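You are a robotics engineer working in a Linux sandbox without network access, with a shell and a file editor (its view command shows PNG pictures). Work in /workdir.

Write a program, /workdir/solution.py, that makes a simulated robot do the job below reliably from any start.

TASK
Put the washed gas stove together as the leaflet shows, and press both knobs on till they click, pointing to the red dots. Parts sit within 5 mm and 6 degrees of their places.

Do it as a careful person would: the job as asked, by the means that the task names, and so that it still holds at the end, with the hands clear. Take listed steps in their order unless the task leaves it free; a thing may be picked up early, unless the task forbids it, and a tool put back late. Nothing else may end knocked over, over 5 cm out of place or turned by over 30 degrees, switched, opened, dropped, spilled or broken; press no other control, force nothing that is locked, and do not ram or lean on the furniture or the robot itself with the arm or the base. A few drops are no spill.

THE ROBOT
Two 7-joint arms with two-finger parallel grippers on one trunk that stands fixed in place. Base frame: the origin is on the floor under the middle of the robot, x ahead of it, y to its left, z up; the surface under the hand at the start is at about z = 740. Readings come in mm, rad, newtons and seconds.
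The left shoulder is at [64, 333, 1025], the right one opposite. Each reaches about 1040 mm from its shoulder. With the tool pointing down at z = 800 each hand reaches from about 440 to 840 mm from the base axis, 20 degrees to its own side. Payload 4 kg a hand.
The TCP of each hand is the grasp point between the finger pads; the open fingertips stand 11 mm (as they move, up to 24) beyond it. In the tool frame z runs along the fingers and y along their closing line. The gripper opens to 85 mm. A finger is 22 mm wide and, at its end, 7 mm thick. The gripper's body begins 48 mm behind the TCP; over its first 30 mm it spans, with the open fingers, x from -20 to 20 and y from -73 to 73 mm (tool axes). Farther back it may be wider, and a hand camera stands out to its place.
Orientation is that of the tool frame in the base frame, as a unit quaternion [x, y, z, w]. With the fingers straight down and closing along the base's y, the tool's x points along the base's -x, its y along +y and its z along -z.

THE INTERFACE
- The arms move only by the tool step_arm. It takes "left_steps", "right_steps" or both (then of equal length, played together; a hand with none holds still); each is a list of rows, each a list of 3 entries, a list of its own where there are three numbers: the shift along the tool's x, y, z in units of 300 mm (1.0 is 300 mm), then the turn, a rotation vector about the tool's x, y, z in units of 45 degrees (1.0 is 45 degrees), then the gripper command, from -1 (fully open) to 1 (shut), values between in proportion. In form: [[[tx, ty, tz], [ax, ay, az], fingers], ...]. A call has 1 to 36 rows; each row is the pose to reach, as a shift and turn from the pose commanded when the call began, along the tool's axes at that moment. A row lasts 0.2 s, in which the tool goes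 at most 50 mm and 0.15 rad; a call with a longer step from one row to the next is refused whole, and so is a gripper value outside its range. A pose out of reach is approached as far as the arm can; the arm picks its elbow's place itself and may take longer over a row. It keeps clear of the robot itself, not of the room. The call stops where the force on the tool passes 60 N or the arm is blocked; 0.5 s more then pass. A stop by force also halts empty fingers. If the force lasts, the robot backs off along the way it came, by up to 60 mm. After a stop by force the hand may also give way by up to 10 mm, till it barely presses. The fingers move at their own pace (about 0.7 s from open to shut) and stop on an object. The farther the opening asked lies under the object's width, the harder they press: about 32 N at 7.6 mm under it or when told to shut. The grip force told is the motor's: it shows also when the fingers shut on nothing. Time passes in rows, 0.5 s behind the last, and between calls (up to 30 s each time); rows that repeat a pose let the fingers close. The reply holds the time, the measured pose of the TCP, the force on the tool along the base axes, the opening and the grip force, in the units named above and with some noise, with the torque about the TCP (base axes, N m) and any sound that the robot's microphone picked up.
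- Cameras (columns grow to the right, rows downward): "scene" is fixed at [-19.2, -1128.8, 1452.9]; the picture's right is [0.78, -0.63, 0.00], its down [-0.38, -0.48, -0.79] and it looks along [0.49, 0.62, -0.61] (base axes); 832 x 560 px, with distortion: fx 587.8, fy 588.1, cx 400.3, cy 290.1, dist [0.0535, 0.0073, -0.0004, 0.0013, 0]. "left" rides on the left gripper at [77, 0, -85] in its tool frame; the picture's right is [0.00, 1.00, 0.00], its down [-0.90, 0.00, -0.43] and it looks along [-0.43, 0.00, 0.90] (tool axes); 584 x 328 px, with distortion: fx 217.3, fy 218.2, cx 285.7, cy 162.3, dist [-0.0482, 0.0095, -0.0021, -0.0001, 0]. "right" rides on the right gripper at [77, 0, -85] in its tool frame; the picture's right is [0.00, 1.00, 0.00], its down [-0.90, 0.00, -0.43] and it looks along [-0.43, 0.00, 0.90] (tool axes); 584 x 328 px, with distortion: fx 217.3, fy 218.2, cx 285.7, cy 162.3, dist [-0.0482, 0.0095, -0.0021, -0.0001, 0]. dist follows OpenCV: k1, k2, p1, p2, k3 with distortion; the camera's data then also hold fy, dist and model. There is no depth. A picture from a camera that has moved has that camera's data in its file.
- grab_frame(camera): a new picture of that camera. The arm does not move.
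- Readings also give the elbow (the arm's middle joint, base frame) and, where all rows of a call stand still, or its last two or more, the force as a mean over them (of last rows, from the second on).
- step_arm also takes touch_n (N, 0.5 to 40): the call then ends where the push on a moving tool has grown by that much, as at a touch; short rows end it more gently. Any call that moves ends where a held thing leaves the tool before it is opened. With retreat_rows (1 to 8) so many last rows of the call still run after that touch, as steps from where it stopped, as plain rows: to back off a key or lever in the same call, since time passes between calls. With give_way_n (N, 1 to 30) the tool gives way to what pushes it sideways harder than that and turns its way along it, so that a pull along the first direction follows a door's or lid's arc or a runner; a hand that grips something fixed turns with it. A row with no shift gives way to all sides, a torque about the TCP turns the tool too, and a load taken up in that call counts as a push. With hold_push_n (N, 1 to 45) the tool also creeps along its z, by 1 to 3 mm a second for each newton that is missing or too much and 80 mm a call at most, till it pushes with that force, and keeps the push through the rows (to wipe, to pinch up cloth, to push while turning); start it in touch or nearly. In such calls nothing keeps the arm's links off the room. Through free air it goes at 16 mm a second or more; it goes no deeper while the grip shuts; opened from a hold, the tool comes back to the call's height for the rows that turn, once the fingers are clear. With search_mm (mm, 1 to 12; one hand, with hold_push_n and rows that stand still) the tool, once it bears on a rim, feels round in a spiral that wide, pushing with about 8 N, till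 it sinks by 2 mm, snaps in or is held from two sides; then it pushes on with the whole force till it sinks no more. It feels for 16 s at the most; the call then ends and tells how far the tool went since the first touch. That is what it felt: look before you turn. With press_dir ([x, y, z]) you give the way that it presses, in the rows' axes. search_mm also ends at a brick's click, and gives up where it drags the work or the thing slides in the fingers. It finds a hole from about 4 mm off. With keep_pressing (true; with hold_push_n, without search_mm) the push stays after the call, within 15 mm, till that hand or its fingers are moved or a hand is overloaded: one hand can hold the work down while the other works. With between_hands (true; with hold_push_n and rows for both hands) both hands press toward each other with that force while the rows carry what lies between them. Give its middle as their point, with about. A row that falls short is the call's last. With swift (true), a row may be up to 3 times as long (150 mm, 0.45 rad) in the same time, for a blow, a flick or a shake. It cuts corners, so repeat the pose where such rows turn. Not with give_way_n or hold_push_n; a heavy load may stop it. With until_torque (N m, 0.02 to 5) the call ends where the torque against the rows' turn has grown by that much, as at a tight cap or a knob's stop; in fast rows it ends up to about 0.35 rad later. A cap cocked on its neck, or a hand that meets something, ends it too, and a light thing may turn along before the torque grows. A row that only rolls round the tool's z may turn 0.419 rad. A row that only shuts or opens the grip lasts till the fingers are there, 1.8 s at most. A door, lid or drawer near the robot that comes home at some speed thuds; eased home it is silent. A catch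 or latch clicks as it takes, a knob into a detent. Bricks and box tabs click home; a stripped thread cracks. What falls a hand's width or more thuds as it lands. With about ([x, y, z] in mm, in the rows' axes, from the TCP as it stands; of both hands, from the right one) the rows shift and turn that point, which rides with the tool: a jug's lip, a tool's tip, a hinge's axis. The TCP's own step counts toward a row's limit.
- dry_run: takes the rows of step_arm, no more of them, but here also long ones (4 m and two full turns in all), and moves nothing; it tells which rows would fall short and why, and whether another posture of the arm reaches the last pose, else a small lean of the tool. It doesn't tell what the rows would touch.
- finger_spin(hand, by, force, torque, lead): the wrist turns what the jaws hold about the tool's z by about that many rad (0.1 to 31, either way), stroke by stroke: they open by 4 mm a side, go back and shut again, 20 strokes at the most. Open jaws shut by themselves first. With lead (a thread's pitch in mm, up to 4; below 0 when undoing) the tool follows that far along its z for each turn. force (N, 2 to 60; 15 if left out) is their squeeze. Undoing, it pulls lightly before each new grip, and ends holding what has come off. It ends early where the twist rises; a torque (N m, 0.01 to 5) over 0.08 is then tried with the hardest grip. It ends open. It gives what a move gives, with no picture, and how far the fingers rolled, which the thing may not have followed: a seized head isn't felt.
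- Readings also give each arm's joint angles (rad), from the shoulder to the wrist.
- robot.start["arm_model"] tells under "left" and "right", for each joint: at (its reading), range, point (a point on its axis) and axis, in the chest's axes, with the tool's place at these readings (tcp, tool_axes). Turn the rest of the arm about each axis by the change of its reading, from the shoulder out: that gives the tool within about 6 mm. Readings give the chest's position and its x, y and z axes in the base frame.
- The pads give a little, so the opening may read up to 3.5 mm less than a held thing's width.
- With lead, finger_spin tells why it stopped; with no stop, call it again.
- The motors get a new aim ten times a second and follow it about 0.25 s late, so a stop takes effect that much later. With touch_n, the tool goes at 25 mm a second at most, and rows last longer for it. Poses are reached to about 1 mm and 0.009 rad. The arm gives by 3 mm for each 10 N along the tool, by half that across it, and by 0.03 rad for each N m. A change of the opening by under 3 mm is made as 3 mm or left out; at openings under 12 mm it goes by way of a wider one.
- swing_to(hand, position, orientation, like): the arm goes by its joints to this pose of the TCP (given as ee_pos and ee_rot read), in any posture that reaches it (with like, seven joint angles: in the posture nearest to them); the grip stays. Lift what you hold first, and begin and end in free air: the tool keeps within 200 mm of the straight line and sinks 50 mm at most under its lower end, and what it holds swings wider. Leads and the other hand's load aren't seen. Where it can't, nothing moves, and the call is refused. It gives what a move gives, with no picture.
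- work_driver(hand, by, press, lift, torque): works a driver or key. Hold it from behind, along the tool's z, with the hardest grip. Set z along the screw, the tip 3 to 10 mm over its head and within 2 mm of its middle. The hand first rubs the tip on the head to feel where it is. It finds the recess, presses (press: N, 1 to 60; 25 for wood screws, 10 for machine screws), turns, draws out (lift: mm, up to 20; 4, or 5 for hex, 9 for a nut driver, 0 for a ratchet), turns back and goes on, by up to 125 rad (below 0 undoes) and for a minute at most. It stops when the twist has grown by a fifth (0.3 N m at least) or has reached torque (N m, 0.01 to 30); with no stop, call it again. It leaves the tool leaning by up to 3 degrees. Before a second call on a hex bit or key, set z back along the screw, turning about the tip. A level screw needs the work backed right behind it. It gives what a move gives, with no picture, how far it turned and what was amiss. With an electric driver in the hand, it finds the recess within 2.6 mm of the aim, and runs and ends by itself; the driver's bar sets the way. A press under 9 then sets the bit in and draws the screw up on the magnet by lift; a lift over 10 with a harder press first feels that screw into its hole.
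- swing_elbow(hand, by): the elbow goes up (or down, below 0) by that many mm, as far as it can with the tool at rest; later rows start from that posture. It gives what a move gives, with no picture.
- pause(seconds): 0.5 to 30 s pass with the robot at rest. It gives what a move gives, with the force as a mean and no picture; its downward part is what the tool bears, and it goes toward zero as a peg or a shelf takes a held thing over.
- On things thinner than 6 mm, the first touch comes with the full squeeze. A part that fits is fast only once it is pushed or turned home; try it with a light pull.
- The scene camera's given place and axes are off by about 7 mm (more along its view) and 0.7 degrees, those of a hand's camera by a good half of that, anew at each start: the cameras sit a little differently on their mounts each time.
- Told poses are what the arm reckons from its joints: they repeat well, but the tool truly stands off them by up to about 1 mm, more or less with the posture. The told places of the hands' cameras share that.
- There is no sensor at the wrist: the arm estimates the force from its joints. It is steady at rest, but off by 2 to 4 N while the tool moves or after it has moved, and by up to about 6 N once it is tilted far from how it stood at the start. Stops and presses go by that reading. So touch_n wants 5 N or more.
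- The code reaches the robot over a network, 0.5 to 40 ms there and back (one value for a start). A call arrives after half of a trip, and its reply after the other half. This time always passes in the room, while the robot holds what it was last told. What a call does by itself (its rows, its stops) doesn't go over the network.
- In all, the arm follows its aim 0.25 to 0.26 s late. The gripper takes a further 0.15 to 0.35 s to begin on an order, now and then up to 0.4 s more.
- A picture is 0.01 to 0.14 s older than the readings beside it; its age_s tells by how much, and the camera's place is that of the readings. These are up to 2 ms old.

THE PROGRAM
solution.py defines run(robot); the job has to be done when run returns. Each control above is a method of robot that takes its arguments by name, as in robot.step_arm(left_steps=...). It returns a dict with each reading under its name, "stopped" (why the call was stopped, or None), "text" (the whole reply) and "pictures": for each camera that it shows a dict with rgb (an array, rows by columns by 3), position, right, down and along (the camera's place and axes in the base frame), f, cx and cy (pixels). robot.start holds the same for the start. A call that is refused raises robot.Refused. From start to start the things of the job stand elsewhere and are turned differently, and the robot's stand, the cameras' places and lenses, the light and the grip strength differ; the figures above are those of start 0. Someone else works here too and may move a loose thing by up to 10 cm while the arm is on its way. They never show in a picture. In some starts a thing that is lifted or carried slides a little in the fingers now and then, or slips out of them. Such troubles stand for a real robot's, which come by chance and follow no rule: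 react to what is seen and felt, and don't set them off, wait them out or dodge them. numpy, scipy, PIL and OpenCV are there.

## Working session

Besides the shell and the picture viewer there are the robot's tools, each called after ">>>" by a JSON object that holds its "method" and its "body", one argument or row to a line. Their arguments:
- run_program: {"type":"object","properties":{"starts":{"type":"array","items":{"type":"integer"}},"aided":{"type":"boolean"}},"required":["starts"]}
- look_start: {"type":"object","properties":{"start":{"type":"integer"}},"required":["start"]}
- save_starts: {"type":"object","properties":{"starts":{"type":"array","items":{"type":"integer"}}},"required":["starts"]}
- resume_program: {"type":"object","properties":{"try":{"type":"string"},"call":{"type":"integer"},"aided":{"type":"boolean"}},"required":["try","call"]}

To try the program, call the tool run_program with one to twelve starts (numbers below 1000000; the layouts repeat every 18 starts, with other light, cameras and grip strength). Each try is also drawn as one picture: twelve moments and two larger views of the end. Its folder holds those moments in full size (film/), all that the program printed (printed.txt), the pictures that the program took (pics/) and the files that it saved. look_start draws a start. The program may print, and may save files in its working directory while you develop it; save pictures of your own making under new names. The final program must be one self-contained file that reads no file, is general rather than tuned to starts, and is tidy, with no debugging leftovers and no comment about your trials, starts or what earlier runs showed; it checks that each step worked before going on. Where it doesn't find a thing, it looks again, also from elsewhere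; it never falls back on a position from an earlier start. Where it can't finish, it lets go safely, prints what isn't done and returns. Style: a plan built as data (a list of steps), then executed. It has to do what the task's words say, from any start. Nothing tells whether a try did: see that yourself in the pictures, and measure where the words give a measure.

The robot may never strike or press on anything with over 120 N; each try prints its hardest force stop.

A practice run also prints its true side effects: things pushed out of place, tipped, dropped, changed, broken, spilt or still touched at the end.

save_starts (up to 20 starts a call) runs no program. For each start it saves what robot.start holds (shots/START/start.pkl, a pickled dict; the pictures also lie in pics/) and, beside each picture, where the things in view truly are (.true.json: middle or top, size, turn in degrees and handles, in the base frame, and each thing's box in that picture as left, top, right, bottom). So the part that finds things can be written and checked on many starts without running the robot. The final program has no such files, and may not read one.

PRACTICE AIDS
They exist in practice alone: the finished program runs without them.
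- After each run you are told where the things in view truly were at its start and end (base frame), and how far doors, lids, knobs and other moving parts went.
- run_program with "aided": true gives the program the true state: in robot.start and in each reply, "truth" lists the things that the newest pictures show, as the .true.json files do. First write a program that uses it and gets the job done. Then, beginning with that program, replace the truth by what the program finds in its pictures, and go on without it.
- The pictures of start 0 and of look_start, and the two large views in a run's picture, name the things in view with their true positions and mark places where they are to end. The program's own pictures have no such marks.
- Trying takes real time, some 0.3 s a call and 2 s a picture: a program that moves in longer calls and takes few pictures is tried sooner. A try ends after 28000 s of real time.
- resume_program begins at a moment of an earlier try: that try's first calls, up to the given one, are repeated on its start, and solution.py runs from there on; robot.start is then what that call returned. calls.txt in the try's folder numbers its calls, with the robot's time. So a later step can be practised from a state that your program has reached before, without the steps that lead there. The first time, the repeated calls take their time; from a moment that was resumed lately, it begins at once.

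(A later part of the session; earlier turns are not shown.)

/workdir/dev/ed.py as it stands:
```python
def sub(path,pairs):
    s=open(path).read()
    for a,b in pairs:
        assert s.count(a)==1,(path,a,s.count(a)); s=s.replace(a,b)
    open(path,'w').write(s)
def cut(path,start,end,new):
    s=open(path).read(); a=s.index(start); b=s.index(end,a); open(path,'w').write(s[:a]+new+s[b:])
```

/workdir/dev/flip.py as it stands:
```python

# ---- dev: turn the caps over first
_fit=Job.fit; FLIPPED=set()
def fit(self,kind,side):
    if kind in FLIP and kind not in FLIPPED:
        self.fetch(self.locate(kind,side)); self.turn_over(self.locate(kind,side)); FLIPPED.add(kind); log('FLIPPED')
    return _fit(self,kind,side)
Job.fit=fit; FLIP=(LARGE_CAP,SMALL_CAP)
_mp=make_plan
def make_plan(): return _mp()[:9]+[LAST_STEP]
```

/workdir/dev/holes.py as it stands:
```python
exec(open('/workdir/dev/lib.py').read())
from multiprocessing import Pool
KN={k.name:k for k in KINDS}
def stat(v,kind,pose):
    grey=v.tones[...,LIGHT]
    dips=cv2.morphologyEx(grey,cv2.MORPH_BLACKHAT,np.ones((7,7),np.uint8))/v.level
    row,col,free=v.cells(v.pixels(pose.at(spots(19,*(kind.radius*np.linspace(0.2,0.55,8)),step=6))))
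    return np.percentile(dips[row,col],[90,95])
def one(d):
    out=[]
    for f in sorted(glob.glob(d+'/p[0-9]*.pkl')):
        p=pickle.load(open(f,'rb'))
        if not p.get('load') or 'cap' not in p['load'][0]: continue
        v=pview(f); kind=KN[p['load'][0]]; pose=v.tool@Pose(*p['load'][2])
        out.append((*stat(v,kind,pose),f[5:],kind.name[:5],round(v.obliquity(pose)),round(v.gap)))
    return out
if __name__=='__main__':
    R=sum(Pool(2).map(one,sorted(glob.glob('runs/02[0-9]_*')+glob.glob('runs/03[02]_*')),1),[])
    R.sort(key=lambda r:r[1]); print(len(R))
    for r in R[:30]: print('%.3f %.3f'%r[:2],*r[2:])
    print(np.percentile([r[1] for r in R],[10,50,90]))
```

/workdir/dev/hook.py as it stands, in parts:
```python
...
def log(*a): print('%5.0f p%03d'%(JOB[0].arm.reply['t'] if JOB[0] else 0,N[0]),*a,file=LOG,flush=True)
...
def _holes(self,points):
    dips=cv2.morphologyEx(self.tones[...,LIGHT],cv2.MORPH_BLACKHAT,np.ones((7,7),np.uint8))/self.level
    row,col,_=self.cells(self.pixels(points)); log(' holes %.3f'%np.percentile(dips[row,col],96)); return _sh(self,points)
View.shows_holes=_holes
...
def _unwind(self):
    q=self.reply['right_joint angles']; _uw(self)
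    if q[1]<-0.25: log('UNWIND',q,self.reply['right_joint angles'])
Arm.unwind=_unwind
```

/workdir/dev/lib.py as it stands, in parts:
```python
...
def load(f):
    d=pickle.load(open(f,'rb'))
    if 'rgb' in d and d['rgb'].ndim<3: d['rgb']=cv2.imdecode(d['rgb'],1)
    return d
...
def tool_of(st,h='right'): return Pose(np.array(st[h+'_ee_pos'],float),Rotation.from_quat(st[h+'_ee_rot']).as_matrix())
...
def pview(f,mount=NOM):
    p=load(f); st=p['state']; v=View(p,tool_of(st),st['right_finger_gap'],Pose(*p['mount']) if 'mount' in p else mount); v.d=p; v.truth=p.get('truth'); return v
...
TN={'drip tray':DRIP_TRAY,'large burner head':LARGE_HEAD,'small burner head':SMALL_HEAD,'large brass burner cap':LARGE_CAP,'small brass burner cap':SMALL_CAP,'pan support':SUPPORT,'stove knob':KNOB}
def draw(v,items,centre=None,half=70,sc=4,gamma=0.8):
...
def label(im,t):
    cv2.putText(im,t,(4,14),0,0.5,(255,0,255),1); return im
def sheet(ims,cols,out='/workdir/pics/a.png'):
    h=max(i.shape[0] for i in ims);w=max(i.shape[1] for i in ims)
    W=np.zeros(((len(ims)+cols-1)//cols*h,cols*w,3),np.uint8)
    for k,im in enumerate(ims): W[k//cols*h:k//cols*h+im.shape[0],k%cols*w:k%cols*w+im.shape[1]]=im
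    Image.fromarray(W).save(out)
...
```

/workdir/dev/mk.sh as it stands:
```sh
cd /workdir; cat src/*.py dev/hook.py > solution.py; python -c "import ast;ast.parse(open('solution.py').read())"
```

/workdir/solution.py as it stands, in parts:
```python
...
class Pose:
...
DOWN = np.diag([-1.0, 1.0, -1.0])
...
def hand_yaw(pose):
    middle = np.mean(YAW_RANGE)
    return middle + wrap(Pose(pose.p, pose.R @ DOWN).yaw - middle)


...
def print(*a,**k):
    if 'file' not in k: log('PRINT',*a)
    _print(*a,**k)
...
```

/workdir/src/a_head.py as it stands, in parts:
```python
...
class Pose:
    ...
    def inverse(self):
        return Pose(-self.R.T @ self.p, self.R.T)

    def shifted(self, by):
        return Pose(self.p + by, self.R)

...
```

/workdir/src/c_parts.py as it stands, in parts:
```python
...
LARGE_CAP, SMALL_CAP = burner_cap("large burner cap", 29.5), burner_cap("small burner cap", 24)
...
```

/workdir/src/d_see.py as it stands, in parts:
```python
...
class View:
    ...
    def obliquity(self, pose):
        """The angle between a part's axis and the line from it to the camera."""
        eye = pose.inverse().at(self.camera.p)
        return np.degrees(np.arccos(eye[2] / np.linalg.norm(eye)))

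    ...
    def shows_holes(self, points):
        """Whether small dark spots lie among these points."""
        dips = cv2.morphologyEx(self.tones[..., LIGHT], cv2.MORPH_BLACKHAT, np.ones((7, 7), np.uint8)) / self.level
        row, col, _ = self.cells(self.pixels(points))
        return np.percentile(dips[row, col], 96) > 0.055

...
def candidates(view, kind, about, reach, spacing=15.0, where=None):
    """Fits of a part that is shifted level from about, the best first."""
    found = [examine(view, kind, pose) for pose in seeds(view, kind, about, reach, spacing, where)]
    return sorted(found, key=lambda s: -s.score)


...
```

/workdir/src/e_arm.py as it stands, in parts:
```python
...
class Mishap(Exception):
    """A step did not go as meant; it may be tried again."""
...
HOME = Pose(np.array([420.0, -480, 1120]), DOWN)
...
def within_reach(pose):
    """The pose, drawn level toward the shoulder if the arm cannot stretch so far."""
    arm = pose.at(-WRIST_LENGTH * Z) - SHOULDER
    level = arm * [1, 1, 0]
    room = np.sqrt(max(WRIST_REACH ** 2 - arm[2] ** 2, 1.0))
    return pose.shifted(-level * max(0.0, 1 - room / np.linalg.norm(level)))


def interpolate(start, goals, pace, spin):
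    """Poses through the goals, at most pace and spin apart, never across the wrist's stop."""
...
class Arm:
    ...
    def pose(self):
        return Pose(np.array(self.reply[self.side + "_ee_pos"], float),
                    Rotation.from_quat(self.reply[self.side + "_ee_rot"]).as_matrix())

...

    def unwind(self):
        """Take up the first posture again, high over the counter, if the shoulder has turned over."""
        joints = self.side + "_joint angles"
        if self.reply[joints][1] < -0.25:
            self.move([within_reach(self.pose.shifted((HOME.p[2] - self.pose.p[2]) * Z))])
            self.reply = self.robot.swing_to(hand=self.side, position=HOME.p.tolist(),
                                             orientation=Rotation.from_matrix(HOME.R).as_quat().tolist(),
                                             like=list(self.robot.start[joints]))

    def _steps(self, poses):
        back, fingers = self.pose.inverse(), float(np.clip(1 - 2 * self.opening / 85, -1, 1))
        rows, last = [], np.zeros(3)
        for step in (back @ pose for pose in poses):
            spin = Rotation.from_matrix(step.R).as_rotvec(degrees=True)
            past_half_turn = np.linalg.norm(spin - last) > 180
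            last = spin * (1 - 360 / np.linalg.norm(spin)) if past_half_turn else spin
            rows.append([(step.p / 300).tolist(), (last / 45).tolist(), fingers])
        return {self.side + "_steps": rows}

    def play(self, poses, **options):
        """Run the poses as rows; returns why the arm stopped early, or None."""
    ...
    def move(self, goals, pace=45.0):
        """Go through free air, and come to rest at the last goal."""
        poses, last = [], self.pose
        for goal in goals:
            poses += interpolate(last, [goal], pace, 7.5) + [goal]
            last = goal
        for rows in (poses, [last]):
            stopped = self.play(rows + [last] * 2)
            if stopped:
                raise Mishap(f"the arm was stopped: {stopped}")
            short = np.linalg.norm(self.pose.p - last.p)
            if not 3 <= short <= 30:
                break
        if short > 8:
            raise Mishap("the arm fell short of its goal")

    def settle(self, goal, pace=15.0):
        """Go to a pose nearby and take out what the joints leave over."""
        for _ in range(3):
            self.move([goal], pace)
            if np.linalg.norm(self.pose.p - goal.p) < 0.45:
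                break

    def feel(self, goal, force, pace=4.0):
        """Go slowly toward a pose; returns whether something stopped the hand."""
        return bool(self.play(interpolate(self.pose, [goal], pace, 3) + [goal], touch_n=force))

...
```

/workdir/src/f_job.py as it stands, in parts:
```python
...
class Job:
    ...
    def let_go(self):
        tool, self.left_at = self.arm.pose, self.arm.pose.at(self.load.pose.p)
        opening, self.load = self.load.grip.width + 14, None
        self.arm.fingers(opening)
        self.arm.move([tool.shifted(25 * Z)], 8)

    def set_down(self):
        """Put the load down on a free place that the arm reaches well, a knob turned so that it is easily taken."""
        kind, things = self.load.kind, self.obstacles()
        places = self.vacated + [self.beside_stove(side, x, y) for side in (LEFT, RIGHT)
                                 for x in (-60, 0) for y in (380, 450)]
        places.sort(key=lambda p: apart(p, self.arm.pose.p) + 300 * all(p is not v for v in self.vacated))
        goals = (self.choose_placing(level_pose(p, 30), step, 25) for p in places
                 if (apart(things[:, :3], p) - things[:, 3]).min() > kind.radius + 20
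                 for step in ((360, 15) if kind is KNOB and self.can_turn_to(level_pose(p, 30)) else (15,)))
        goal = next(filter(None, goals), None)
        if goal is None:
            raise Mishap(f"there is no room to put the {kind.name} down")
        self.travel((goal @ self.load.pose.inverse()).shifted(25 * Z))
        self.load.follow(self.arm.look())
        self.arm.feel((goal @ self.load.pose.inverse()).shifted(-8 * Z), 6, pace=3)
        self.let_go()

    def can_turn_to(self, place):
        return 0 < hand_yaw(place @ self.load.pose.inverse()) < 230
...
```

```bash
cd /workdir && cp dev/solution_v2.py solution.py; for s in 8 13; do echo == $s; sed -n '/large burner cap (arr/,$p' runs/036_start$s/log.txt | cut -c1-200 | head -24; tail -32 runs/036_start$s/calls.txt | tr '\n' ';'; done; python - <<'E'
exec(open('/workdir/dev/lib.py').read())
for s in (8,13):
  for f in sorted(glob.glob('runs/036_start%d/p[0-9]*.pkl'%s))[-4:]:
    d=pickle.load(open(f,'rb')); st=d['state']; T=tool_of(st)
    print(f[-8:],d['by'][1],T.p,round(hand_yaw(T)),round(Pose(T.p,T.R@DOWN).slant),np.array(st.get('right_joint angles')),st['t'])
E
```

```text
== 8
  183 p038 grasp large burner cap (array([ 312.9, -927.5,  766.1]), 15, 0)
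  186 p039  size large burner cap 0.87 [ 313.7 -926.7  742.6] slant 3.3 true-est [-0.2 -0.1  1.4] tilt 0
  193 p040  holes 0.208
  209 p042 over [ 287.3 -793.4  743.5] ['large burner cap 0.95 [ 287. -794.  743.]', 'pan support 0.78 [ 469. -754.  743.]']
  209 p042 grasp large burner cap (array([ 283.2, -795.2,  768.6]), 15, 40)
  213 p043  size large burner cap 0.72 [ 287.4 -794.   745.2] slant 2.5 true-est [ 1.   0.  -1.2] tilt 0
  220 p044  holes 0.144
  233 p044  tip [ 0.1 -0.2 -3.6] [-1.1, 0.6, 0.8] yaw 135 [-1.599, 1.234, -0.082, 2.396, 0.681, -1.504, 0.391] ): the force on the tool change
  237 p045 FLIPPED
  246 p047 round large burner cap [ 294.3 -800.9  772.3] [('0.94', array([ 256.6, -777.8,  750.2]), 6)] [([257.0, -777.0, 754.0], 180)]
  246 p047 grasp large burner cap (array([ 257.2, -777.8,  764.3]), 149, 2)
  254 p048 PRINT fit the large burner cap on the left: the large burner cap is no longer where it was
  261 p050 round large burner cap [ 255.6 -777.5  740.3] [('0.84', array([ 305.3, -814. ,  752.3]), 5)] [([307.0, -813.0, 754.0], 180)]
  261 p050 grasp large burner cap (array([ 304.5, -814.6,  765. ]), 114, 5)
  268 p051  size large burner cap 0.86 [ 306.6 -813.3  740.8] slant 1.3 true-est [0.3 0.5 3.2] tilt 180
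  275 p052  holes 0.017
  292 p053 PRINT fit the large burner cap on the left: row 1 steps farther than a row can; nothing moved
  300 p055 round large burner cap [ 366.8 -842.3  743.5] [('0.87', array([ 365.5, -842.7,  750.4]), 4)] [([366.0, -842.0, 754.0], 180)]
  300 p055 grasp large burner cap (array([ 365.7, -842.6,  764.5]), 138, 4)
  310 p056  size large burner cap 0.77 [ 364.9 -842.3  739.7] slant 4.1 true-est [0.4 0.2 4.3] tilt 180
  317 p057  holes 0.015
  333 p058 PRINT fit the large burner cap on the left: row 1 steps farther than a row can; nothing moved
  341 p060 round large burner cap [ 366.7 -841.4  739.9] [('0.85', array([ 367.4, -843. ,  750.1]), 2)] [([368.0, -843.0, 754.0], 180)]
  341 p060 grasp large burner cap (array([ 367.9, -843. ,  762.9]), 155, 2)
253 408.8 s step_arm;254 412.2 s step_arm;255 412.3 s dry_run;256 416.5 s step_arm;257 416.5 s grab_frame;258 416.7 s dry_run;259 420.1 s step_arm;260 420.1 s grab_frame;261 420.3 s dry_run;262 420.3 s dry_run;263 426.2 s dry_run;264 426.3 s dry_run;265 429.2 s step_arm;266 429.3 s grab_frame;267 430.9 s step_arm;268 433.8 s step_arm;269 436.0 s step_arm;270 436.0 s grab_frame;271 438.3 s step_arm;272 438.4 s dry_run;273 441.6 s step_arm;274 441.6 s grab_frame;275 444.7 s step_arm;276 446.6 s step_arm;277 448.6 s step_arm;278 452.0 s step_arm;279 452.8 s step_arm;280 453.5 s step_arm;281 454.3 s step_arm;282 455.0 s step_arm;283 455.8 s step_arm;284 456.5 s step_arm;== 13
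  238 p044 grasp large burner cap (array([ 370. , -834.6,  765.9]), 15, 0)
  241 p045  size large burner cap 0.88 [ 370.6 -834.1  743.5] slant 4.0 true-est [0.  0.4 0.5] tilt 0
  248 p046  holes 0.167
  263 p048 over [ 378.1 -699.2  743.6] ['large burner cap 0.94 [ 378. -699.  743.]', 'pan support 0.79 [ 563. -703.  744.]']
  263 p048 grasp large burner cap (array([ 373.7, -700.3,  768.7]), 15, 40)
  267 p049  size large burner cap 0.60 [ 378.1 -699.2  745.2] slant 3.3 true-est [ 0.5  0.3 -1.2] tilt 0
  274 p050  holes 0.117
  287 p050  tip [ 0.4  0.  -2.6] [-2.2, 1.5, 1.4] yaw 165 [-1.405, 1.182, 0.108, 2.279, 1.133, -1.41, 0.26] ): the force on the tool change
  291 p051 FLIPPED
  299 p053 round large burner cap [ 387.5 -701.6  773.4] [('0.91', array([ 349.2, -693. ,  750.3]), 7)] [([349.0, -693.0, 754.0], 180)]
  299 p053 grasp large burner cap (array([ 349.9, -693.2,  764.4]), 167, 1)
  307 p054  size large burner cap 0.93 [ 347.4 -693.2  739.1] slant 5.9 true-est [0.6 0.2 4.9] tilt 180
  313 p055  holes 0.040
  331 p056 PRINT fit the large burner cap on the left: row 1 steps farther than a row can; nothing moved
  339 p058 round large burner cap [ 378.5 -698.3  740. ] [('0.91', array([ 381.2, -699.3,  750.3]), 5)] [([381.0, -699.0, 754.0], 180)]
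  339 p058 grasp large burner cap (array([ 381.5, -699.3,  764.5]), 151, 3)
  348 p059  size large burner cap 0.89 [ 380.5 -698.7  741.2] slant 5.0 true-est [-0.4 -0.4  2.8] tilt 180
  355 p060  holes 0.033
  371 p061 PRINT fit the large burner cap on the left: row 1 steps farther than a row can; nothing moved
  379 p063 round large burner cap [ 378.7 -698.5  743.8] [('0.91', array([ 378.8, -698.8,  750.3]), 7)] [([378.0, -698.0, 754.0], 180)]
  379 p063 grasp large burner cap (array([ 379.5, -698.9,  764.4]), 150, 2)
  388 p064  size large burner cap 0.91 [ 377.5 -698.2  740.2] slant 5.5 true-est [-0.5  0.3  3.8] tilt 180
  394 p065  holes 0.035
  412 p066 PRINT fit the large burner cap on the left: row 1 steps farther than a row can; nothing moved
285 486.3 s step_arm;286 488.2 s step_arm;287 492.3 s step_arm;288 492.3 s dry_run;289 496.9 s step_arm;290 496.9 s grab_frame;291 497.0 s dry_run;292 500.4 s step_arm;293 500.4 s grab_frame;294 500.6 s dry_run;295 500.6 s dry_run;296 507.5 s dry_run;297 509.9 s step_arm;298 509.9 s grab_frame;299 511.5 s step_arm;300 514.3 s step_arm;301 516.2 s step_arm;302 516.2 s grab_frame;303 518.6 s step_arm;304 518.6 s dry_run;305 521.9 s step_arm;306 521.9 s grab_frame;307 525.2 s step_arm;308 527.2 s step_arm;309 529.1 s step_arm;310 532.9 s step_arm;311 533.6 s step_arm;312 534.4 s step_arm;313 535.1 s step_arm;314 535.8 s step_arm;315 536.5 s step_arm;316 537.3 s step_arm;p070.pkl look_round [ 376.4 -866.   912.3] 111 12 [-0.8   1.24  1.44  0.53  1.88 -2.   -2.99] 420.1
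p071.pkl pick [ 371.  -843.5  828.1] 149 4 [-0.5   1.29  1.47  1.16  1.93 -1.6  -2.03] 429.2
p072.pkl pick [ 367.8 -842.6  766. ] 150 0 [-0.49  1.36  1.41  1.28  1.82 -1.49 -1.93] 436.0
p073.pkl fit [ 367.6 -841.8  792. ] 150 0 [-0.49  1.32  1.43  1.27  1.85 -1.52 -1.94] 441.6
p078.pkl look_round [ 391.8 -721.6  913.2] 121 12 [-0.33  1.12  1.48  1.24  2.13 -1.81 -2.6 ] 500.4
p079.pkl pick [ 380.5 -698.1  829.9] 137 2 [-0.11  1.14  1.46  1.73  1.98 -1.37 -2.11] 509.9
p080.pkl pick [ 379.  -698.7  764.8] 137 8 [-0.13  1.19  1.35  1.89  1.74 -1.2  -1.92] 516.2
p081.pkl fetch [ 378.3 -699.5  794.1] 135 8 [-0.11  1.15  1.41  1.87  1.8  -1.24 -1.99] 521.9
```

View /workdir/runs/036_start13/film.png

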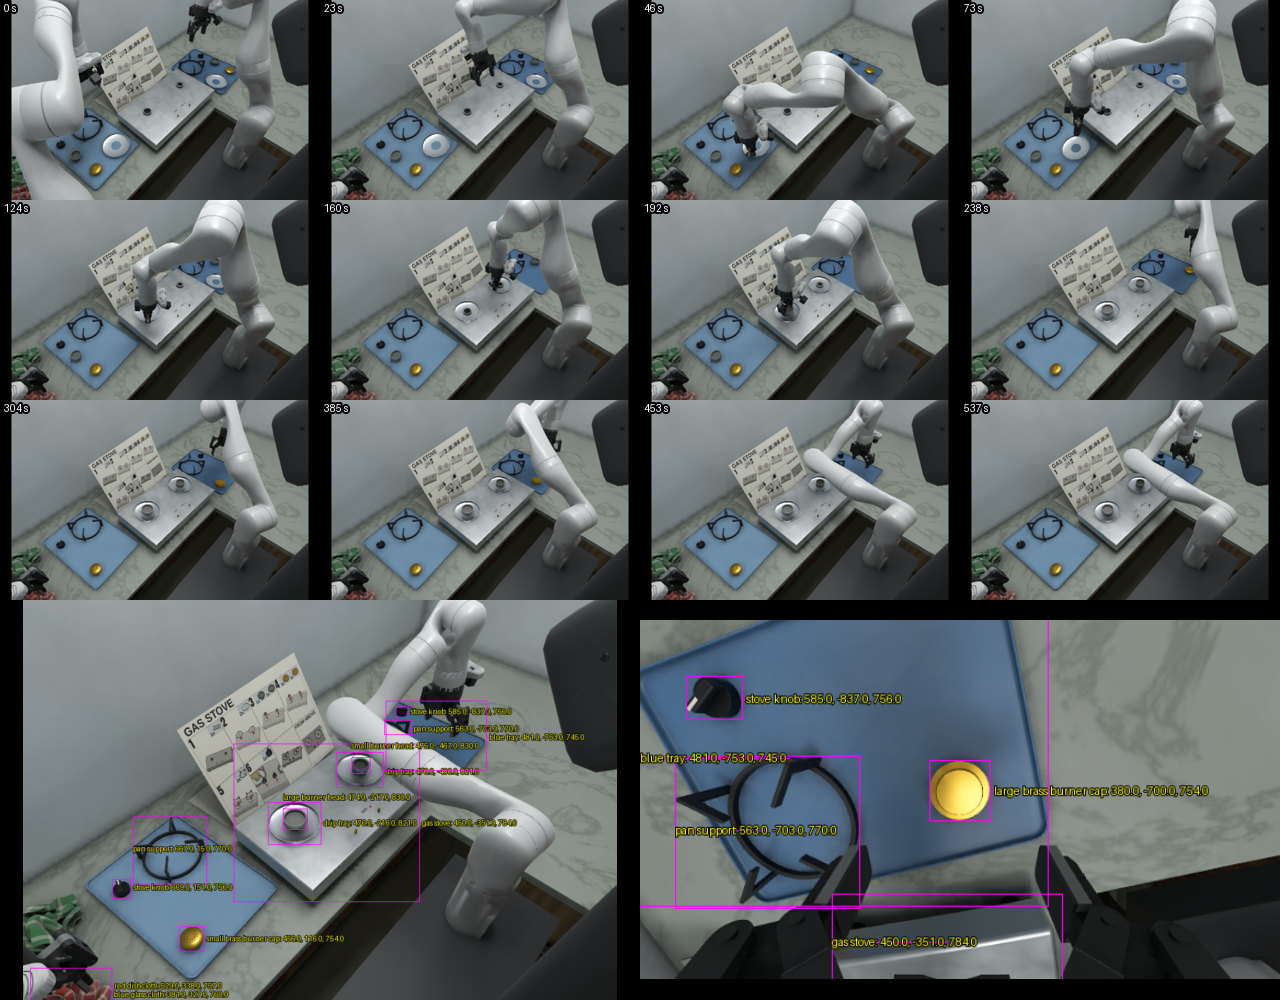

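```bash
cd /workdir && python - <<'E'
exec(open('dev/ed.py').read())
cut('src/e_arm.py','    def unwind(self):','    def _steps(self','')
sub('src/e_arm.py',[('''    def settle(self, goal, pace=15.0):
''','''    def unwind(self):
        """Take up the first posture again, high over the counter, if the shoulder or the wrist has turned over."""
        joints = self.side + "_joint angles"
        if self.reply[joints][1] > -0.25 and self.reply[joints][5] > 0:
            return
        high = within_reach(self.pose.shifted((HOME.p[2] - self.pose.p[2]) * Z))
        if self.play(interpolate(self.pose, [high], 45, 7.5) + [high] * 2) or self.pose.p[2] < HOME.p[2] - 150:
            raise Mishap("the arm cannot rise to straighten itself")
        self.reply = self.robot.swing_to(hand=self.side, position=HOME.p.tolist(),
                                         orientation=Rotation.from_matrix(HOME.R).as_quat().tolist(),
                                         like=list(self.robot.start[joints]))

    def settle(self, goal, pace=15.0):
'''),
('''        for rows in (poses, [last]):
            stopped = self.play(rows + [last] * 2)
''','''        for _ in range(2):
            stopped = self.play(poses + [last] * 2)
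'''),
('''            if not 3 <= short <= 30:
                break
''','''            if not 3 <= short <= 30:
                break
            poses = interpolate(self.pose, [last], pace, 7.5)
''')])
sub('src/f_job.py',[('''        self.arm.feel((goal @ self.load.pose.inverse()).shifted(-8 * Z), 6, pace=3)
        self.let_go()
''','''        self.arm.feel((goal @ self.load.pose.inverse()).shifted(-8 * Z), 6, pace=3)
        self.let_go()
        self.arm.unwind()
''')])
sub('dev/hook.py',[("    if q[1]<-0.25: log(","    if q[1]<-0.25 or q[5]<0: log(")])
sub('dev/flip.py',[("log('FLIPPED')","log('FLIPPED'); self.arm.unwind()")])
sub('dev/holes.py',[("[90,95])","[96,98])"),("glob.glob('runs/03[02]_*')","glob.glob('runs/03[0256]_*')"),("R[:30]","R[:34]")])
E
OMP_NUM_THREADS=1 python dev/holes.py 2>&1 | tail -36
```

```text
261
0.015 0.018 036_start8/p068.pkl large 38 58
0.019 0.021 036_start8/p063.pkl large 39 58
0.018 0.021 036_start8/p058.pkl large 30 58
0.018 0.022 036_start8/p073.pkl large 38 58
0.019 0.023 036_start8/p053.pkl large 38 59
0.028 0.029 032_start13/p091.pkl small 36 48
0.027 0.032 032_start13/p092.pkl small 36 48
0.031 0.034 032_start13/p087.pkl small 29 47
0.030 0.036 032_start13/p093.pkl small 36 48
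0.035 0.040 036_start13/p061.pkl large 29 59
0.037 0.041 036_start13/p076.pkl large 29 58
0.038 0.042 036_start13/p066.pkl large 30 58
0.038 0.047 036_start13/p081.pkl large 30 59
0.042 0.050 036_start13/p056.pkl large 29 58
0.044 0.054 036_start13/p071.pkl large 29 59
0.101 0.116 036_start8/p045.pkl large 74 58
0.105 0.120 036_start13/p051.pkl large 73 59
0.162 0.193 022_start10/p063.pkl large 49 59
0.145 0.196 029_start161/p042.pkl large 37 58
0.139 0.209 029_start161/p043.pkl large 37 58
0.161 0.214 029_start128/p044.pkl large 33 58
0.140 0.229 022_start2/p149.pkl large 44 58
0.168 0.230 029_start161/p041.pkl large 36 58
0.183 0.239 036_start13/p047.pkl large 37 59
0.179 0.240 022_start2/p178.pkl large 37 58
0.128 0.242 030_start206/p043.pkl large 36 58
0.140 0.243 029_start128/p045.pkl large 33 58
0.170 0.254 030_start211/p043.pkl large 37 59
0.152 0.260 022_start2/p177.pkl large 37 58
0.188 0.261 030_start206/p041.pkl large 35 58
0.166 0.265 022_start2/p160.pkl large 37 59
0.215 0.268 030_start206/p042.pkl large 35 58
0.190 0.274 029_start128/p043.pkl large 33 58
0.169 0.276 024_start46/p042.pkl large 36 59
[0.24 0.44 0.63]
```

```bash
cd /workdir && sed -i 's/np.percentile(dips\[row, col\], 96) > 0.055/np.percentile(dips[row, col], 98) > 0.095/' src/d_see.py && sed -i 's/dips\[row,col\],96/dips[row,col],98/' dev/hook.py && grep -n "percentile" src/*.py && sh dev/mk.sh && cat dev/flip.py >> solution.py
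```

```text
src/d_see.py:140:        return np.percentile(dips[row, col], 98) > 0.095
```

>>> {"method": "run_program", "body": {
  "starts": [8,3,17],
  "aided": true
}}

```text
start 8: the program ran to its end; ended at 567 s after 321 calls; force stops 0; side effects: none; picture: runs/037_start8/film.png
truly, at the start (base frame, mm): gas stove middle [400.0, -401.0, 784.0], turned -90.0 degrees; drip tray middle [288.0, -794.0, 750.0], turned -28.0 degrees; large burner head middle [421.0, -904.0, 757.0], turned -28.0 degrees; large brass burner cap middle [313.0, -927.0, 754.0], turned -28.0 degrees; pan support middle [469.0, -754.0, 770.0], turned -28.0 degrees; drip tray middle [403.0, -27.0, 750.0], turned -48.0 degrees; small burner head middle [506.0, 113.0, 757.0], turned -48.0 degrees; small brass burner cap middle [396.0, 109.0, 754.0], turned -48.0 degrees; pan support middle [589.0, -22.0, 770.0], turned -48.0 degrees; stove knob middle [523.0, -878.0, 756.0], turned -48.0 degrees; stove knob middle [611.0, 112.0, 756.0], turned -118.0 degrees; light blue tray middle [506.0, 27.0, 745.0], turned -93.0 degrees; leaflet middle [678.0, -397.0, 873.0], turned -91.0 degrees
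truly, at the end (base frame, mm): gas stove middle [400.0, -401.0, 784.0], turned -90.0 degrees; drip tray middle [425.0, -515.0, 821.0], turned -28.0 degrees; large burner head middle [425.0, -267.0, 830.0], turned -28.0 degrees; large brass burner cap middle [425.0, -267.0, 847.0], turned -20.0 degrees; pan support middle [469.0, -754.0, 770.0], turned -28.0 degrees; drip tray middle [424.0, -265.0, 821.0], turned -47.0 degrees; small burner head middle [424.0, -517.0, 830.0], turned -48.0 degrees; small brass burner cap middle [395.0, -3.0, 754.0], turned -12.0 degrees; pan support middle [589.0, -22.0, 770.0], turned -48.0 degrees; stove knob middle [523.0, -879.0, 756.0], turned -48.0 degrees; stove knob middle [611.0, 112.0, 756.0], turned -118.0 degrees; light blue tray middle [506.0, 27.0, 745.0], turned -93.0 degrees; blue glass cloth middle [331.0, 277.0, 760.0], its own corners [[372.0, 215.0, 753.0], [301.0, 253.0, 741.0], [293.0, 318.0, 741.0], [387.0, 290.0, 757.0]], 21% lying open; red dishcloth middle [479.0, 288.0, 757.0], its own corners [[489.0, 296.0, 741.0], [453.0, 258.0, 741.0], [463.0, 356.0, 755.0], [538.0, 328.0, 741.0]], 21% lying open; green tea towel middle [640.0, 269.0, 760.0], its own corners [[711.0, 279.0, 741.0], [598.0, 292.0, 741.0], [620.0, 194.0, 755.0], [695.0, 179.0, 743.0]], 17% lying open
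fit the large burner cap on the left: the large burner cap had to be turned over
fit the small burner cap on the right: the small burner cap is no longer where it was
fit the small burner cap on the right: the arm cannot rise to straighten itself
fit the small burner cap on the right: the arm cannot rise to straighten itself
fit the small burner cap on the right: the arm cannot rise to straighten itself
fit the small burner cap on the right: the arm cannot rise to straighten itself
fit the small burner cap on the right: the arm cannot rise to straighten itself
take the hand clear: the arm fell short of its goal
take the hand clear: the arm cannot rise to straighten itself
take the hand clear: the arm cannot rise to straighten itself
take the hand clear: the arm cannot rise to straighten itself
take the hand clear: the arm cannot rise to straighten itself
take the hand clear: the arm cannot rise to straighten itself
Not done: fit the small burner cap on the right; take the hand clear

start 3: the program ran to its end; ended at 922 s after 440 calls; force stops 0; side effects: none; picture: runs/037_start3/film.png
truly, at the start (base frame, mm): gas stove middle [400.0, -351.0, 784.0], turned -90.0 degrees; drip tray middle [327.0, -698.0, 750.0], turned -49.0 degrees; large burner head middle [411.0, -850.0, 757.0], turned -49.0 degrees; large brass burner cap middle [302.0, -832.0, 754.0], turned -49.0 degrees; pan support middle [510.0, -727.0, 770.0], turned -49.0 degrees; drip tray middle [351.0, 6.0, 750.0], turned -43.0 degrees; small burner head middle [441.0, 154.0, 757.0], turned -43.0 degrees; small brass burner cap middle [331.0, 141.0, 754.0], turned -43.0 degrees; pan support middle [535.0, 27.0, 770.0], turned -43.0 degrees; stove knob middle [515.0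, -863.0, 756.0], turned -69.0 degrees; stove knob middle [546.0, 163.0, 756.0], turned -113.0 degrees; blue tray middle [422.0, -765.0, 745.0], turned -94.0 degrees; light blue tray middle [449.0, 70.0, 745.0], turned -88.0 degrees; leaflet middle [698.0, -349.0, 873.0], turned -89.0 degrees
truly, at the end (base frame, mm): gas stove middle [400.0, -351.0, 784.0], turned -90.0 degrees; drip tray middle [425.0, -466.0, 821.0], turned -48.0 degrees; large burner head middle [425.0, -217.0, 830.0], turned -49.0 degrees; large brass burner cap middle [325.0, -697.0, 754.0], turned -141.0 degrees; pan support middle [511.0, -727.0, 770.0], turned -49.0 degrees; drip tray middle [424.0, -216.0, 821.0], turned -42.0 degrees; small burner head middle [424.0, -466.0, 830.0], turned -43.0 degrees; small brass burner cap middle [331.0, 141.0, 754.0], turned -43.0 degrees; pan support middle [535.0, 27.0, 770.0], turned -43.0 degrees; stove knob middle [516.0, -863.0, 756.0], turned -69.0 degrees; stove knob middle [546.0, 163.0, 756.0], turned -113.0 degrees; blue glass cloth middle [331.0, 327.0, 760.0], its own corners [[372.0, 265.0, 753.0], [301.0, 303.0, 741.0], [293.0, 368.0, 741.0], [387.0, 340.0, 757.0]], 21% lying open; red dishcloth middle [479.0, 338.0, 757.0], its own corners [[489.0, 346.0, 741.0], [453.0, 308.0, 741.0], [463.0, 406.0, 755.0], [538.0, 378.0, 741.0]], 21% lying open; leaflet middle [698.0, -349.0, 873.0], turned -89.0 degrees; blue tray middle [422.0, -766.0, 745.0], turned -94.0 degrees
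fit the large burner cap on the left: the large burner cap is no longer where it was
fit the large burner cap on the left: the arm fell short of its goal
fit the large burner cap on the left: the arm fell short of its goal
fit the large burner cap on the left: the arm fell short of its goal
fit the large burner cap on the left: the arm fell short of its goal
fit the large burner cap on the left: the arm fell short of its goal
Not done: fit the large burner cap on the left; fit the small burner cap on the right

start 17: the program ran to its end; ended at 379 s after 238 calls; force stops 0; side effects: none; picture: runs/037_start17/film.png
truly, at the start (base frame, mm): gas stove middle [450.0, -350.0, 784.0], turned -90.0 degrees; drip tray middle [440.0, -682.0, 750.0], turned -50.0 degrees; large burner head middle [521.0, -835.0, 757.0], turned -50.0 degrees; large brass burner cap middle [413.0, -815.0, 754.0], turned -50.0 degrees; pan support middle [623.0, -714.0, 770.0], turned -50.0 degrees; drip tray middle [378.0, 20.0, 750.0], turned -43.0 degrees; small burner head middle [468.0, 168.0, 757.0], turned -43.0 degrees; small brass burner cap middle [359.0, 155.0, 754.0], turned -43.0 degrees; pan support middle [562.0, 41.0, 770.0], turned -43.0 degrees; stove knob middle [625.0, -850.0, 756.0], turned -70.0 degrees; stove knob middle [573.0, 177.0, 756.0], turned -113.0 degrees; light blue tray middle [476.0, 84.0, 745.0], turned -88.0 degrees; leaflet middle [734.0, -336.0, 873.0], turned -85.0 degrees
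truly, at the end (base frame, mm): gas stove middle [450.0, -350.0, 784.0], turned -90.0 degrees; drip tray middle [476.0, -466.0, 821.0], turned -50.0 degrees; large burner head middle [474.0, -216.0, 830.0], turned -52.0 degrees; large brass burner cap middle [434.0, -662.0, 754.0], turned -47.0 degrees; pan support middle [623.0, -714.0, 770.0], turned -50.0 degrees; drip tray middle [474.0, -216.0, 821.0], turned -43.0 degrees; small burner head middle [474.0, -466.0, 830.0], turned -39.0 degrees; small brass burner cap middle [359.0, 155.0, 754.0], turned -43.0 degrees; pan support middle [562.0, 41.0, 770.0], turned -43.0 degrees; stove knob middle [625.0, -850.0, 756.0], turned -70.0 degrees; stove knob middle [573.0, 177.0, 756.0], turned -113.0 degrees; blue glass cloth middle [381.0, 327.0, 760.0], its own corners [[422.0, 266.0, 753.0], [350.0, 303.0, 741.0], [343.0, 368.0, 741.0], [437.0, 340.0, 757.0]], 21% lying open; red dishcloth middle [529.0, 338.0, 757.0], its own corners [[539.0, 346.0, 741.0], [503.0, 308.0, 741.0], [513.0, 406.0, 755.0], [588.0, 378.0, 741.0]], 21% lying open; leaflet middle [734.0, -336.0, 873.0], turned -85.0 degrees; blue tray middle [534.0, -751.0, 745.0], turned -95.0 degrees
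fit the large burner cap on the left: the large burner cap is no longer where it was
fit the large burner cap on the left: the large burner cap is no longer where it was
fit the large burner cap on the left: the large burner cap is no longer where it was
fit the large burner cap on the left: the large burner cap is no longer where it was
fit the large burner cap on the left: the large burner cap is no longer where it was
fit the large burner cap on the left: the arm was stopped: stopped in row 5 (right hand): the held thing left the tool; the commanded pose is now the measured one
Not done: fit the large burner cap on the left; fit the small burner cap on the right
```

```bash
cd /workdir && cp dev/solution_v2.py solution.py; for s in 8 3 17; do echo == $s; sed -n '/large burner cap (arr/,$p' runs/037_start$s/log.txt | grep -vE " load | aim | down " | sed 's/burner //g; s/array//g' | cut -c1-150 | head -$([ $s = 8 ] && echo 48 || echo 24); done
```

```text
== 8
  189 p039 grasp large cap (([ 312.5, -928. ,  766.2]), 15, 0)
  192 p040  size large cap 0.91 [ 313.2 -927.1  743.2] slant 2.9 true-est [0.3 0.3 0.8] tilt 0
  199 p041  holes 0.376
  215 p043 over [ 288.  -793.5  743.6] ['large cap 0.95 [ 287. -794.  743.]', 'pan support 0.79 [ 468. -754.  743.]']
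  215 p043 grasp large cap (([ 282.9, -795.5,  768.6]), 15, 40)
  219 p044  size large cap 0.74 [ 286.9 -794.5  745.9] slant 2.5 true-est [ 1.5  0.4 -1.9] tilt 0
  226 p045  holes 0.136
  240 p045  tip [-0.2 -0.2 -5.6] [0.0, 0.0, 3.5] yaw 135 [-1.737, 1.262, -0.239, 2.396, 0.668, -1.403, 0.531] ): the force on the tool change
  244 p046 FLIPPED
  255 p046 UNWIND [-1.742, 1.185, -0.253, 2.431, 0.654, -1.372, 0.503] [0.099, 0.192, 0.63, 1.436, -0.112, 1.548, -2.616]
  272 p050 round large cap [ 293.7 -801.4  770.3] [('0.90', ([ 264.8, -775. ,  751.7]), 6)] [([265.0, -773.0, 754.0], 180)]
  272 p050 grasp large cap (([ 265.5, -776.1,  764.4]), 19, 6)
  299 p051  size large cap 0.85 [ 265.  -774.1  742. ] slant 4.6 true-est [-0.4  1.9  2. ] tilt 180
  307 p052  holes 0.017
  322 p054 over [ 287.9 -793.7  743.6] ['large cap 0.78 [ 287. -794.  744.]', 'pan support 0.77 [ 469. -753.  742.]']
  322 p054 grasp large cap (([ 286.7, -793.9,  766.5]), 15, 0)
  325 p055  size large cap 0.84 [ 285.9 -794.   746.3] slant 2.2 true-est [ 2.8  0.9 -2.3] tilt 180
  332 p056  holes 0.017
  347 p058 over [ 288.6 -793.5  743.6] ['large cap 0.84 [ 287. -793.  744.]', 'pan support 0.78 [ 469. -753.  743.]']
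  347 p058 grasp large cap (([ 283. , -794.1,  769.1]), 15, 40)
  351 p059  size large cap 0.64 [ 287.2 -793.9  743.7] slant 0.5 true-est [2.7 0.8 0.3] tilt 180
  358 p060  holes 0.052
  371 p060  tip [-0.1 -0.2  2. ] [-0.6, 1.6, 2.2] yaw 135 [-1.592, 1.229, -0.075, 2.4, 0.679, -1.508, 0.384] ): the force on the tool change
  375 p061 PRINT fit the large cap on the left: the large cap had to be turned over
  385 p061 UNWIND [-1.593, 1.148, -0.08, 2.433, 0.675, -1.473, 0.356] [0.103, 0.19, 0.632, 1.44, -0.11, 1.545, -2.616]
  402 p065 round large cap [ 293.8 -799.9  778.4] [('0.95', ([ 266.2, -775.6,  751.9]), 3)] [([266.0, -775.0, 754.0], 0)]
  402 p065 grasp large cap (([ 266.6, -776.3,  764.6]), 17, 3)
  427 p066  size large cap 0.82 [ 266.3 -775.   743.5] slant 3.6 true-est [-0.8  0.5  0.5] tilt 0
  434 p067  holes 0.356
  456 p071  seat large cap 0.94 [ 2.1 -0.7 -0. ] 0.4 true-est [-1.  -0.   0.4] tilt 0
  459 p072 over [394.8 108.  743.4] ['small cap 0.97 [394. 108. 743.]', 'pan support 0.77 [589. -22. 741.]']
  459 p072 grasp small cap (([394.5, 108.5, 768.3]), 45, 0)
  462 p073  size small cap 0.81 [395.  108.6 744.9] slant 4.1 true-est [ 1.7  0.6 -0.9] tilt 0
  469 p074  holes 0.511
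  484 p076 over [402.  -26.  743.7] ['small cap 0.97 [402. -27. 743.]', 'knob 0.90 [609. 112. 743.]', 'pan support 0.78 [588. -22. 742.]']
  484 p076 grasp small cap (([396.1, -28. , 770.4]), 15, 40)
  489 p077 PRINT fit the small cap on the right: the small cap is no longer where it was
  500 p077 UNWIND [1.166, 0.607, 0.01, 2.47, -0.955, -0.656, -3.06] [0.138, 0.192, 0.679, 1.442, -0.122, 1.545, -2.606]
  504 p078 over [401.7 -26.5 743.2] ['small cap 0.97 [402. -26. 743.]', 'knob 0.90 [609. 113. 743.]', 'pan support 0.76 [588. -21. 742.]']
  504 p078 grasp small cap (([401.7, -26.3, 768.3]), 45, 0)
  507 p079  size small cap 0.89 [401.9 -25.9 743.5] slant 2.2 true-est [0.2 0.2 0.5] tilt 0
  514 p080  holes 0.530
  528 p082 over [402.3 -26.3 743.4] ['small cap 0.96 [402. -27. 743.]', 'knob 0.90 [609. 112. 743.]', 'pan support 0.75 [588. -21. 742.]']
  528 p082 grasp small cap (([396.1, -28.5, 770.4]), 15, 40)
  533 p083  size small cap 0.67 [401.9 -26.9 745. ] slant 2.9 true-est [ 0.6 -0.  -0.9] tilt 0
  540 p084  holes 0.450
  554 p084  tip [-0.4  0.1 -4.6] [-0.5, 2.1, 2.0] yaw 105 [1.121, 1.429, -0.106, 0.85, -2.403, -1.923, 0.483] ): the force on the tool change
  558 p085 FLIPPED
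== 3
  186 p038 grasp large cap (([ 302.3, -831.7,  765.3]), 15, 0)
  190 p039  size large cap 0.87 [ 302.5 -831.3  742.5] slant 3.2 true-est [-0.1 -0.4  1.5] tilt 0
  196 p040  holes 0.500
  212 p042 over [ 327.1 -698.1  742.7] ['large cap 0.97 [ 326. -698.  743.]', 'knob 0.83 [ 516. -862.  743.]', 'pan support 0.69 [ 510. -726.  744.]']
  212 p042 grasp large cap (([ 322.3, -699.5,  768. ]), 15, 40)
  216 p043 PRINT fit the large cap on the left: the large cap is no longer where it was
  220 p044 over [ 326.5 -698.3  742.6] ['large cap 0.96 [ 326. -699.  743.]', 'knob 0.80 [ 516. -862.  743.]', 'pan support 0.70 [ 510. -726.  744.]']
  220 p044 grasp large cap (([ 326.3, -698.5,  765.3]), 15, 0)
  223 p045  size large cap 0.92 [ 327.1 -698.2  741.9] slant 4.0 true-est [-0.4 -0.6  2.1] tilt 0
  230 p046  holes 0.533
  245 p048 over [ 327.5 -697.8  743.1] ['large cap 0.96 [ 327. -698.  743.]', 'knob 0.84 [ 516. -862.  743.]', 'pan support 0.71 [ 511. -726.  744.]']
  245 p048 grasp large cap (([ 323.2, -699.3,  768. ]), 15, 40)
  249 p049  size large cap 0.71 [ 327.4 -698.2  745.2] slant 2.0 true-est [ 0.9  0.2 -1.2] tilt 0
  256 p050  holes 0.175
  273 p050  tip [-0.1  0.1 -2.4] [-0.4, 2.2, -1.5] yaw 165 [-2.457, 1.714, -1.07, 2.255, -0.183, -0.178, 2.149] ): the force on the tool change
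  277 p051 FLIPPED
  293 p051 UNWIND [-2.45, 1.656, -1.11, 2.286, -0.209, -0.187, 2.105] [-0.155, 0.182, 0.307, 1.426, -0.056, 1.545, -2.683]
  310 p055 round large cap [ 336.5 -700.4  772.8] [('0.91', ([ 297.1, -690.1,  749.9]), 3)] [([297.0, -690.0, 754.0], 180)]
  310 p055 grasp large cap (([ 297.7, -690.2,  762.6]), 15, 3)
  338 p056  size large cap 0.79 [ 297.5 -690.2  741.5] slant 4.6 true-est [-1.3  0.1  2.5] tilt 180
  344 p057  holes 0.033
  360 p059 over [ 328.3 -697.4  742.8] ['knob 0.86 [ 516. -862.  743.]', 'large cap 0.83 [ 329. -695.  743.]']
  360 p059 grasp large cap (([ 325. , -696.6,  768.2]), 15, 40)
  364 p060  size large cap 0.68 [ 330.3 -696.7  743.1] slant 1.7 true-est [-1.6 -1.4  0.9] tilt 180
== 17
  187 p038 grasp large cap (([ 412.6, -814.5,  766.3]), 15, 0)
  190 p039  size large cap 0.84 [ 413.4 -814.2  743.6] slant 4.1 true-est [ 0.3 -0.8  0.4] tilt 0
  197 p040  holes 0.421
  213 p042 over [ 440.4 -681.7  743.7] ['large cap 0.96 [ 440. -682.  744.]', 'knob 0.88 [ 626. -849.  744.]']
  213 p042 grasp large cap (([ 435.7, -682.9,  769. ]), 15, 40)
  217 p043 PRINT fit the large cap on the left: the large cap is no longer where it was
  222 p044 over [ 439.9 -681.8  743.6] ['large cap 0.94 [ 440. -682.  743.]', 'knob 0.89 [ 626. -850.  744.]', 'pan support 0.65 [ 623. -713.  744.]']
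  222 p044 grasp large cap (([ 439.5, -681.8,  766.2]), 15, 0)
  226 p045  size large cap 0.93 [ 440.2 -681.5  744.1] slant 2.9 true-est [ 0.3 -0.4 -0.1] tilt 0
  232 p046  holes 0.406
  247 p048 over [ 440.6 -681.3  744. ] ['large cap 0.93 [ 440. -681.  744.]', 'knob 0.90 [ 626. -850.  744.]', 'pan support 0.67 [ 623. -714.  744.]']
  247 p048 grasp large cap (([ 436.2, -682.5,  769. ]), 15, 40)
  252 p049 PRINT fit the large cap on the left: the large cap is no longer where it was
  255 p050 over [ 440.4 -681.4  743.6] ['large cap 0.95 [ 440. -682.  743.]', 'knob 0.90 [ 626. -850.  744.]', 'pan support 0.65 [ 623. -714.  744.]']
  255 p050 grasp large cap (([ 439.8, -681.5,  766.2]), 15, 0)
  259 p051  size large cap 0.86 [ 440.5 -681.1  744. ] slant 3.5 true-est [ 0.  -0.6  0. ] tilt 0
  265 p052  holes 0.428
  280 p054 over [ 440.5 -681.5  744. ] ['large cap 0.94 [ 440. -682.  744.]', 'knob 0.91 [ 626. -850.  744.]', 'pan support 0.67 [ 623. -714.  744.]']
  280 p054 grasp large cap (([ 436.2, -683. ,  769. ]), 15, 40)
  285 p055 PRINT fit the large cap on the left: the large cap is no longer where it was
  288 p056 over [ 440.4 -681.9  743.5] ['large cap 0.93 [ 440. -682.  743.]', 'knob 0.89 [ 626. -850.  744.]', 'pan support 0.66 [ 623. -714.  744.]']
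  288 p056 grasp large cap (([ 440.5, -682.2,  766.2]), 15, 0)
  291 p057  size large cap 0.90 [ 441.4 -681.5  742.9] slant 3.6 true-est [ 0.2 -0.2  1.1] tilt 0
  298 p058  holes 0.355
```

```bash
cd /workdir && sed -n '/364 p060/,$p' runs/037_start3/log.txt | grep -vE " load | aim | down " | sed 's/burner //g; s/array//g' | cut -c1-150 | head -12; OMP_NUM_THREADS=1 python - <<'E'
exec(open('dev/lib.py').read())
ims=[]
for s,n,k in ((17,43,LARGE_CAP),(17,49,LARGE_CAP),(3,43,LARGE_CAP),(8,77,SMALL_CAP),(8,59,LARGE_CAP),(3,60,LARGE_CAP)):
    v=pview('runs/037_start%d/p%03d.pkl'%(s,n)); t=[t for t in v.truth if TN.get(t['name']) is k][0]; c=np.array(t['centre'])
    near=candidates(v,k,Pose(c-10*Z),8,spacing=3)
    print(s,n,round(v.obliquity(Pose(c-10*Z))),[('%.2f'%x.score,x.pose.p+10*Z-c) for x in near])
    ims.append(label(draw(v,[(k.outline,x.pose) for x in near[:1]],c,half=50,sc=3),'%d:%d'%(s,n)))
sheet(ims,6)
E
```

```text
  364 p060  size large cap 0.68 [ 330.3 -696.7  743.1] slant 1.7 true-est [-1.6 -1.4  0.9] tilt 180
  371 p061  holes 0.057
  384 p061 PRINT fit the large cap on the left: the arm fell short of its goal
  417 p062 UNWIND [-1.306, 1.384, -1.061, 0.922, -2.414, -1.904, 2.574] [-0.093, 0.182, 0.38, 1.429, -0.065, 1.545, -2.669]
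  435 p066 round large cap [ 327.9 -697.8  742.8] [('0.88', ([ 327. , -696.2,  750. ]), 0)] [([327.0, -696.0, 754.0], 180)]
  435 p066 grasp large cap (([ 327. , -696.1,  762.8]), 15, 0)
  453 p067  size large cap 0.87 [ 327.  -696.1  741.8] slant 3.5 true-est [-0.6 -0.   2.2] tilt 180
  460 p068  holes 0.034
  475 p070 over [ 327.6 -697.8  743.1] ['knob 0.83 [ 517. -862.  743.]', 'large cap 0.78 [ 327. -697.  743.]', 'pan support 0.72 [ 511. -726.  744.]']
  475 p070 grasp large cap (([ 322.4, -698.3,  768.3]), 15, 40)
  479 p071  size large cap 0.69 [ 329.6 -697.1  743. ] slant 1.5 true-est [-1.9 -1.   1. ] tilt 180
  485 p072  holes 0.047
17 43 61 [('0.76', array([ 7.06,  2.09, -0.31])), ('0.71', array([1.08, 0.37, 0.24])), ('0.45', array([-7.19, -1.84, -0.19]))]
17 49 61 [('0.78', array([ 7.03,  2.28, -0.29])), ('0.75', array([1.06, 0.91, 0.28])), ('0.74', array([1.05, 1.  , 0.25]))]
3 43 60 [('0.73', array([1.13, 0.78, 0.19])), ('0.67', array([ 6.85,  2.22, -0.64])), ('0.43', array([-8.06, -4.16,  0.27]))]
8 77 62 [('0.68', array([ 0.44, -0.27,  0.27])), ('0.67', array([ 0.72, -0.41,  0.19])), ('0.59', array([ 7.27,  1.72, -0.93]))]
8 59 62 [('0.63', array([-2.15, -1.01, -0.43])), ('0.61', array([1.32, 0.04, 0.69])), ('0.58', array([-2.34, -0.2 , -0.25]))]
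3 60 60 [('0.66', array([-1.37,  0.76, -0.5 ])), ('0.65', array([ 3.3 ,  1.6 , -1.27])), ('0.51', array([ 7.43,  2.3 , -0.52]))]
```

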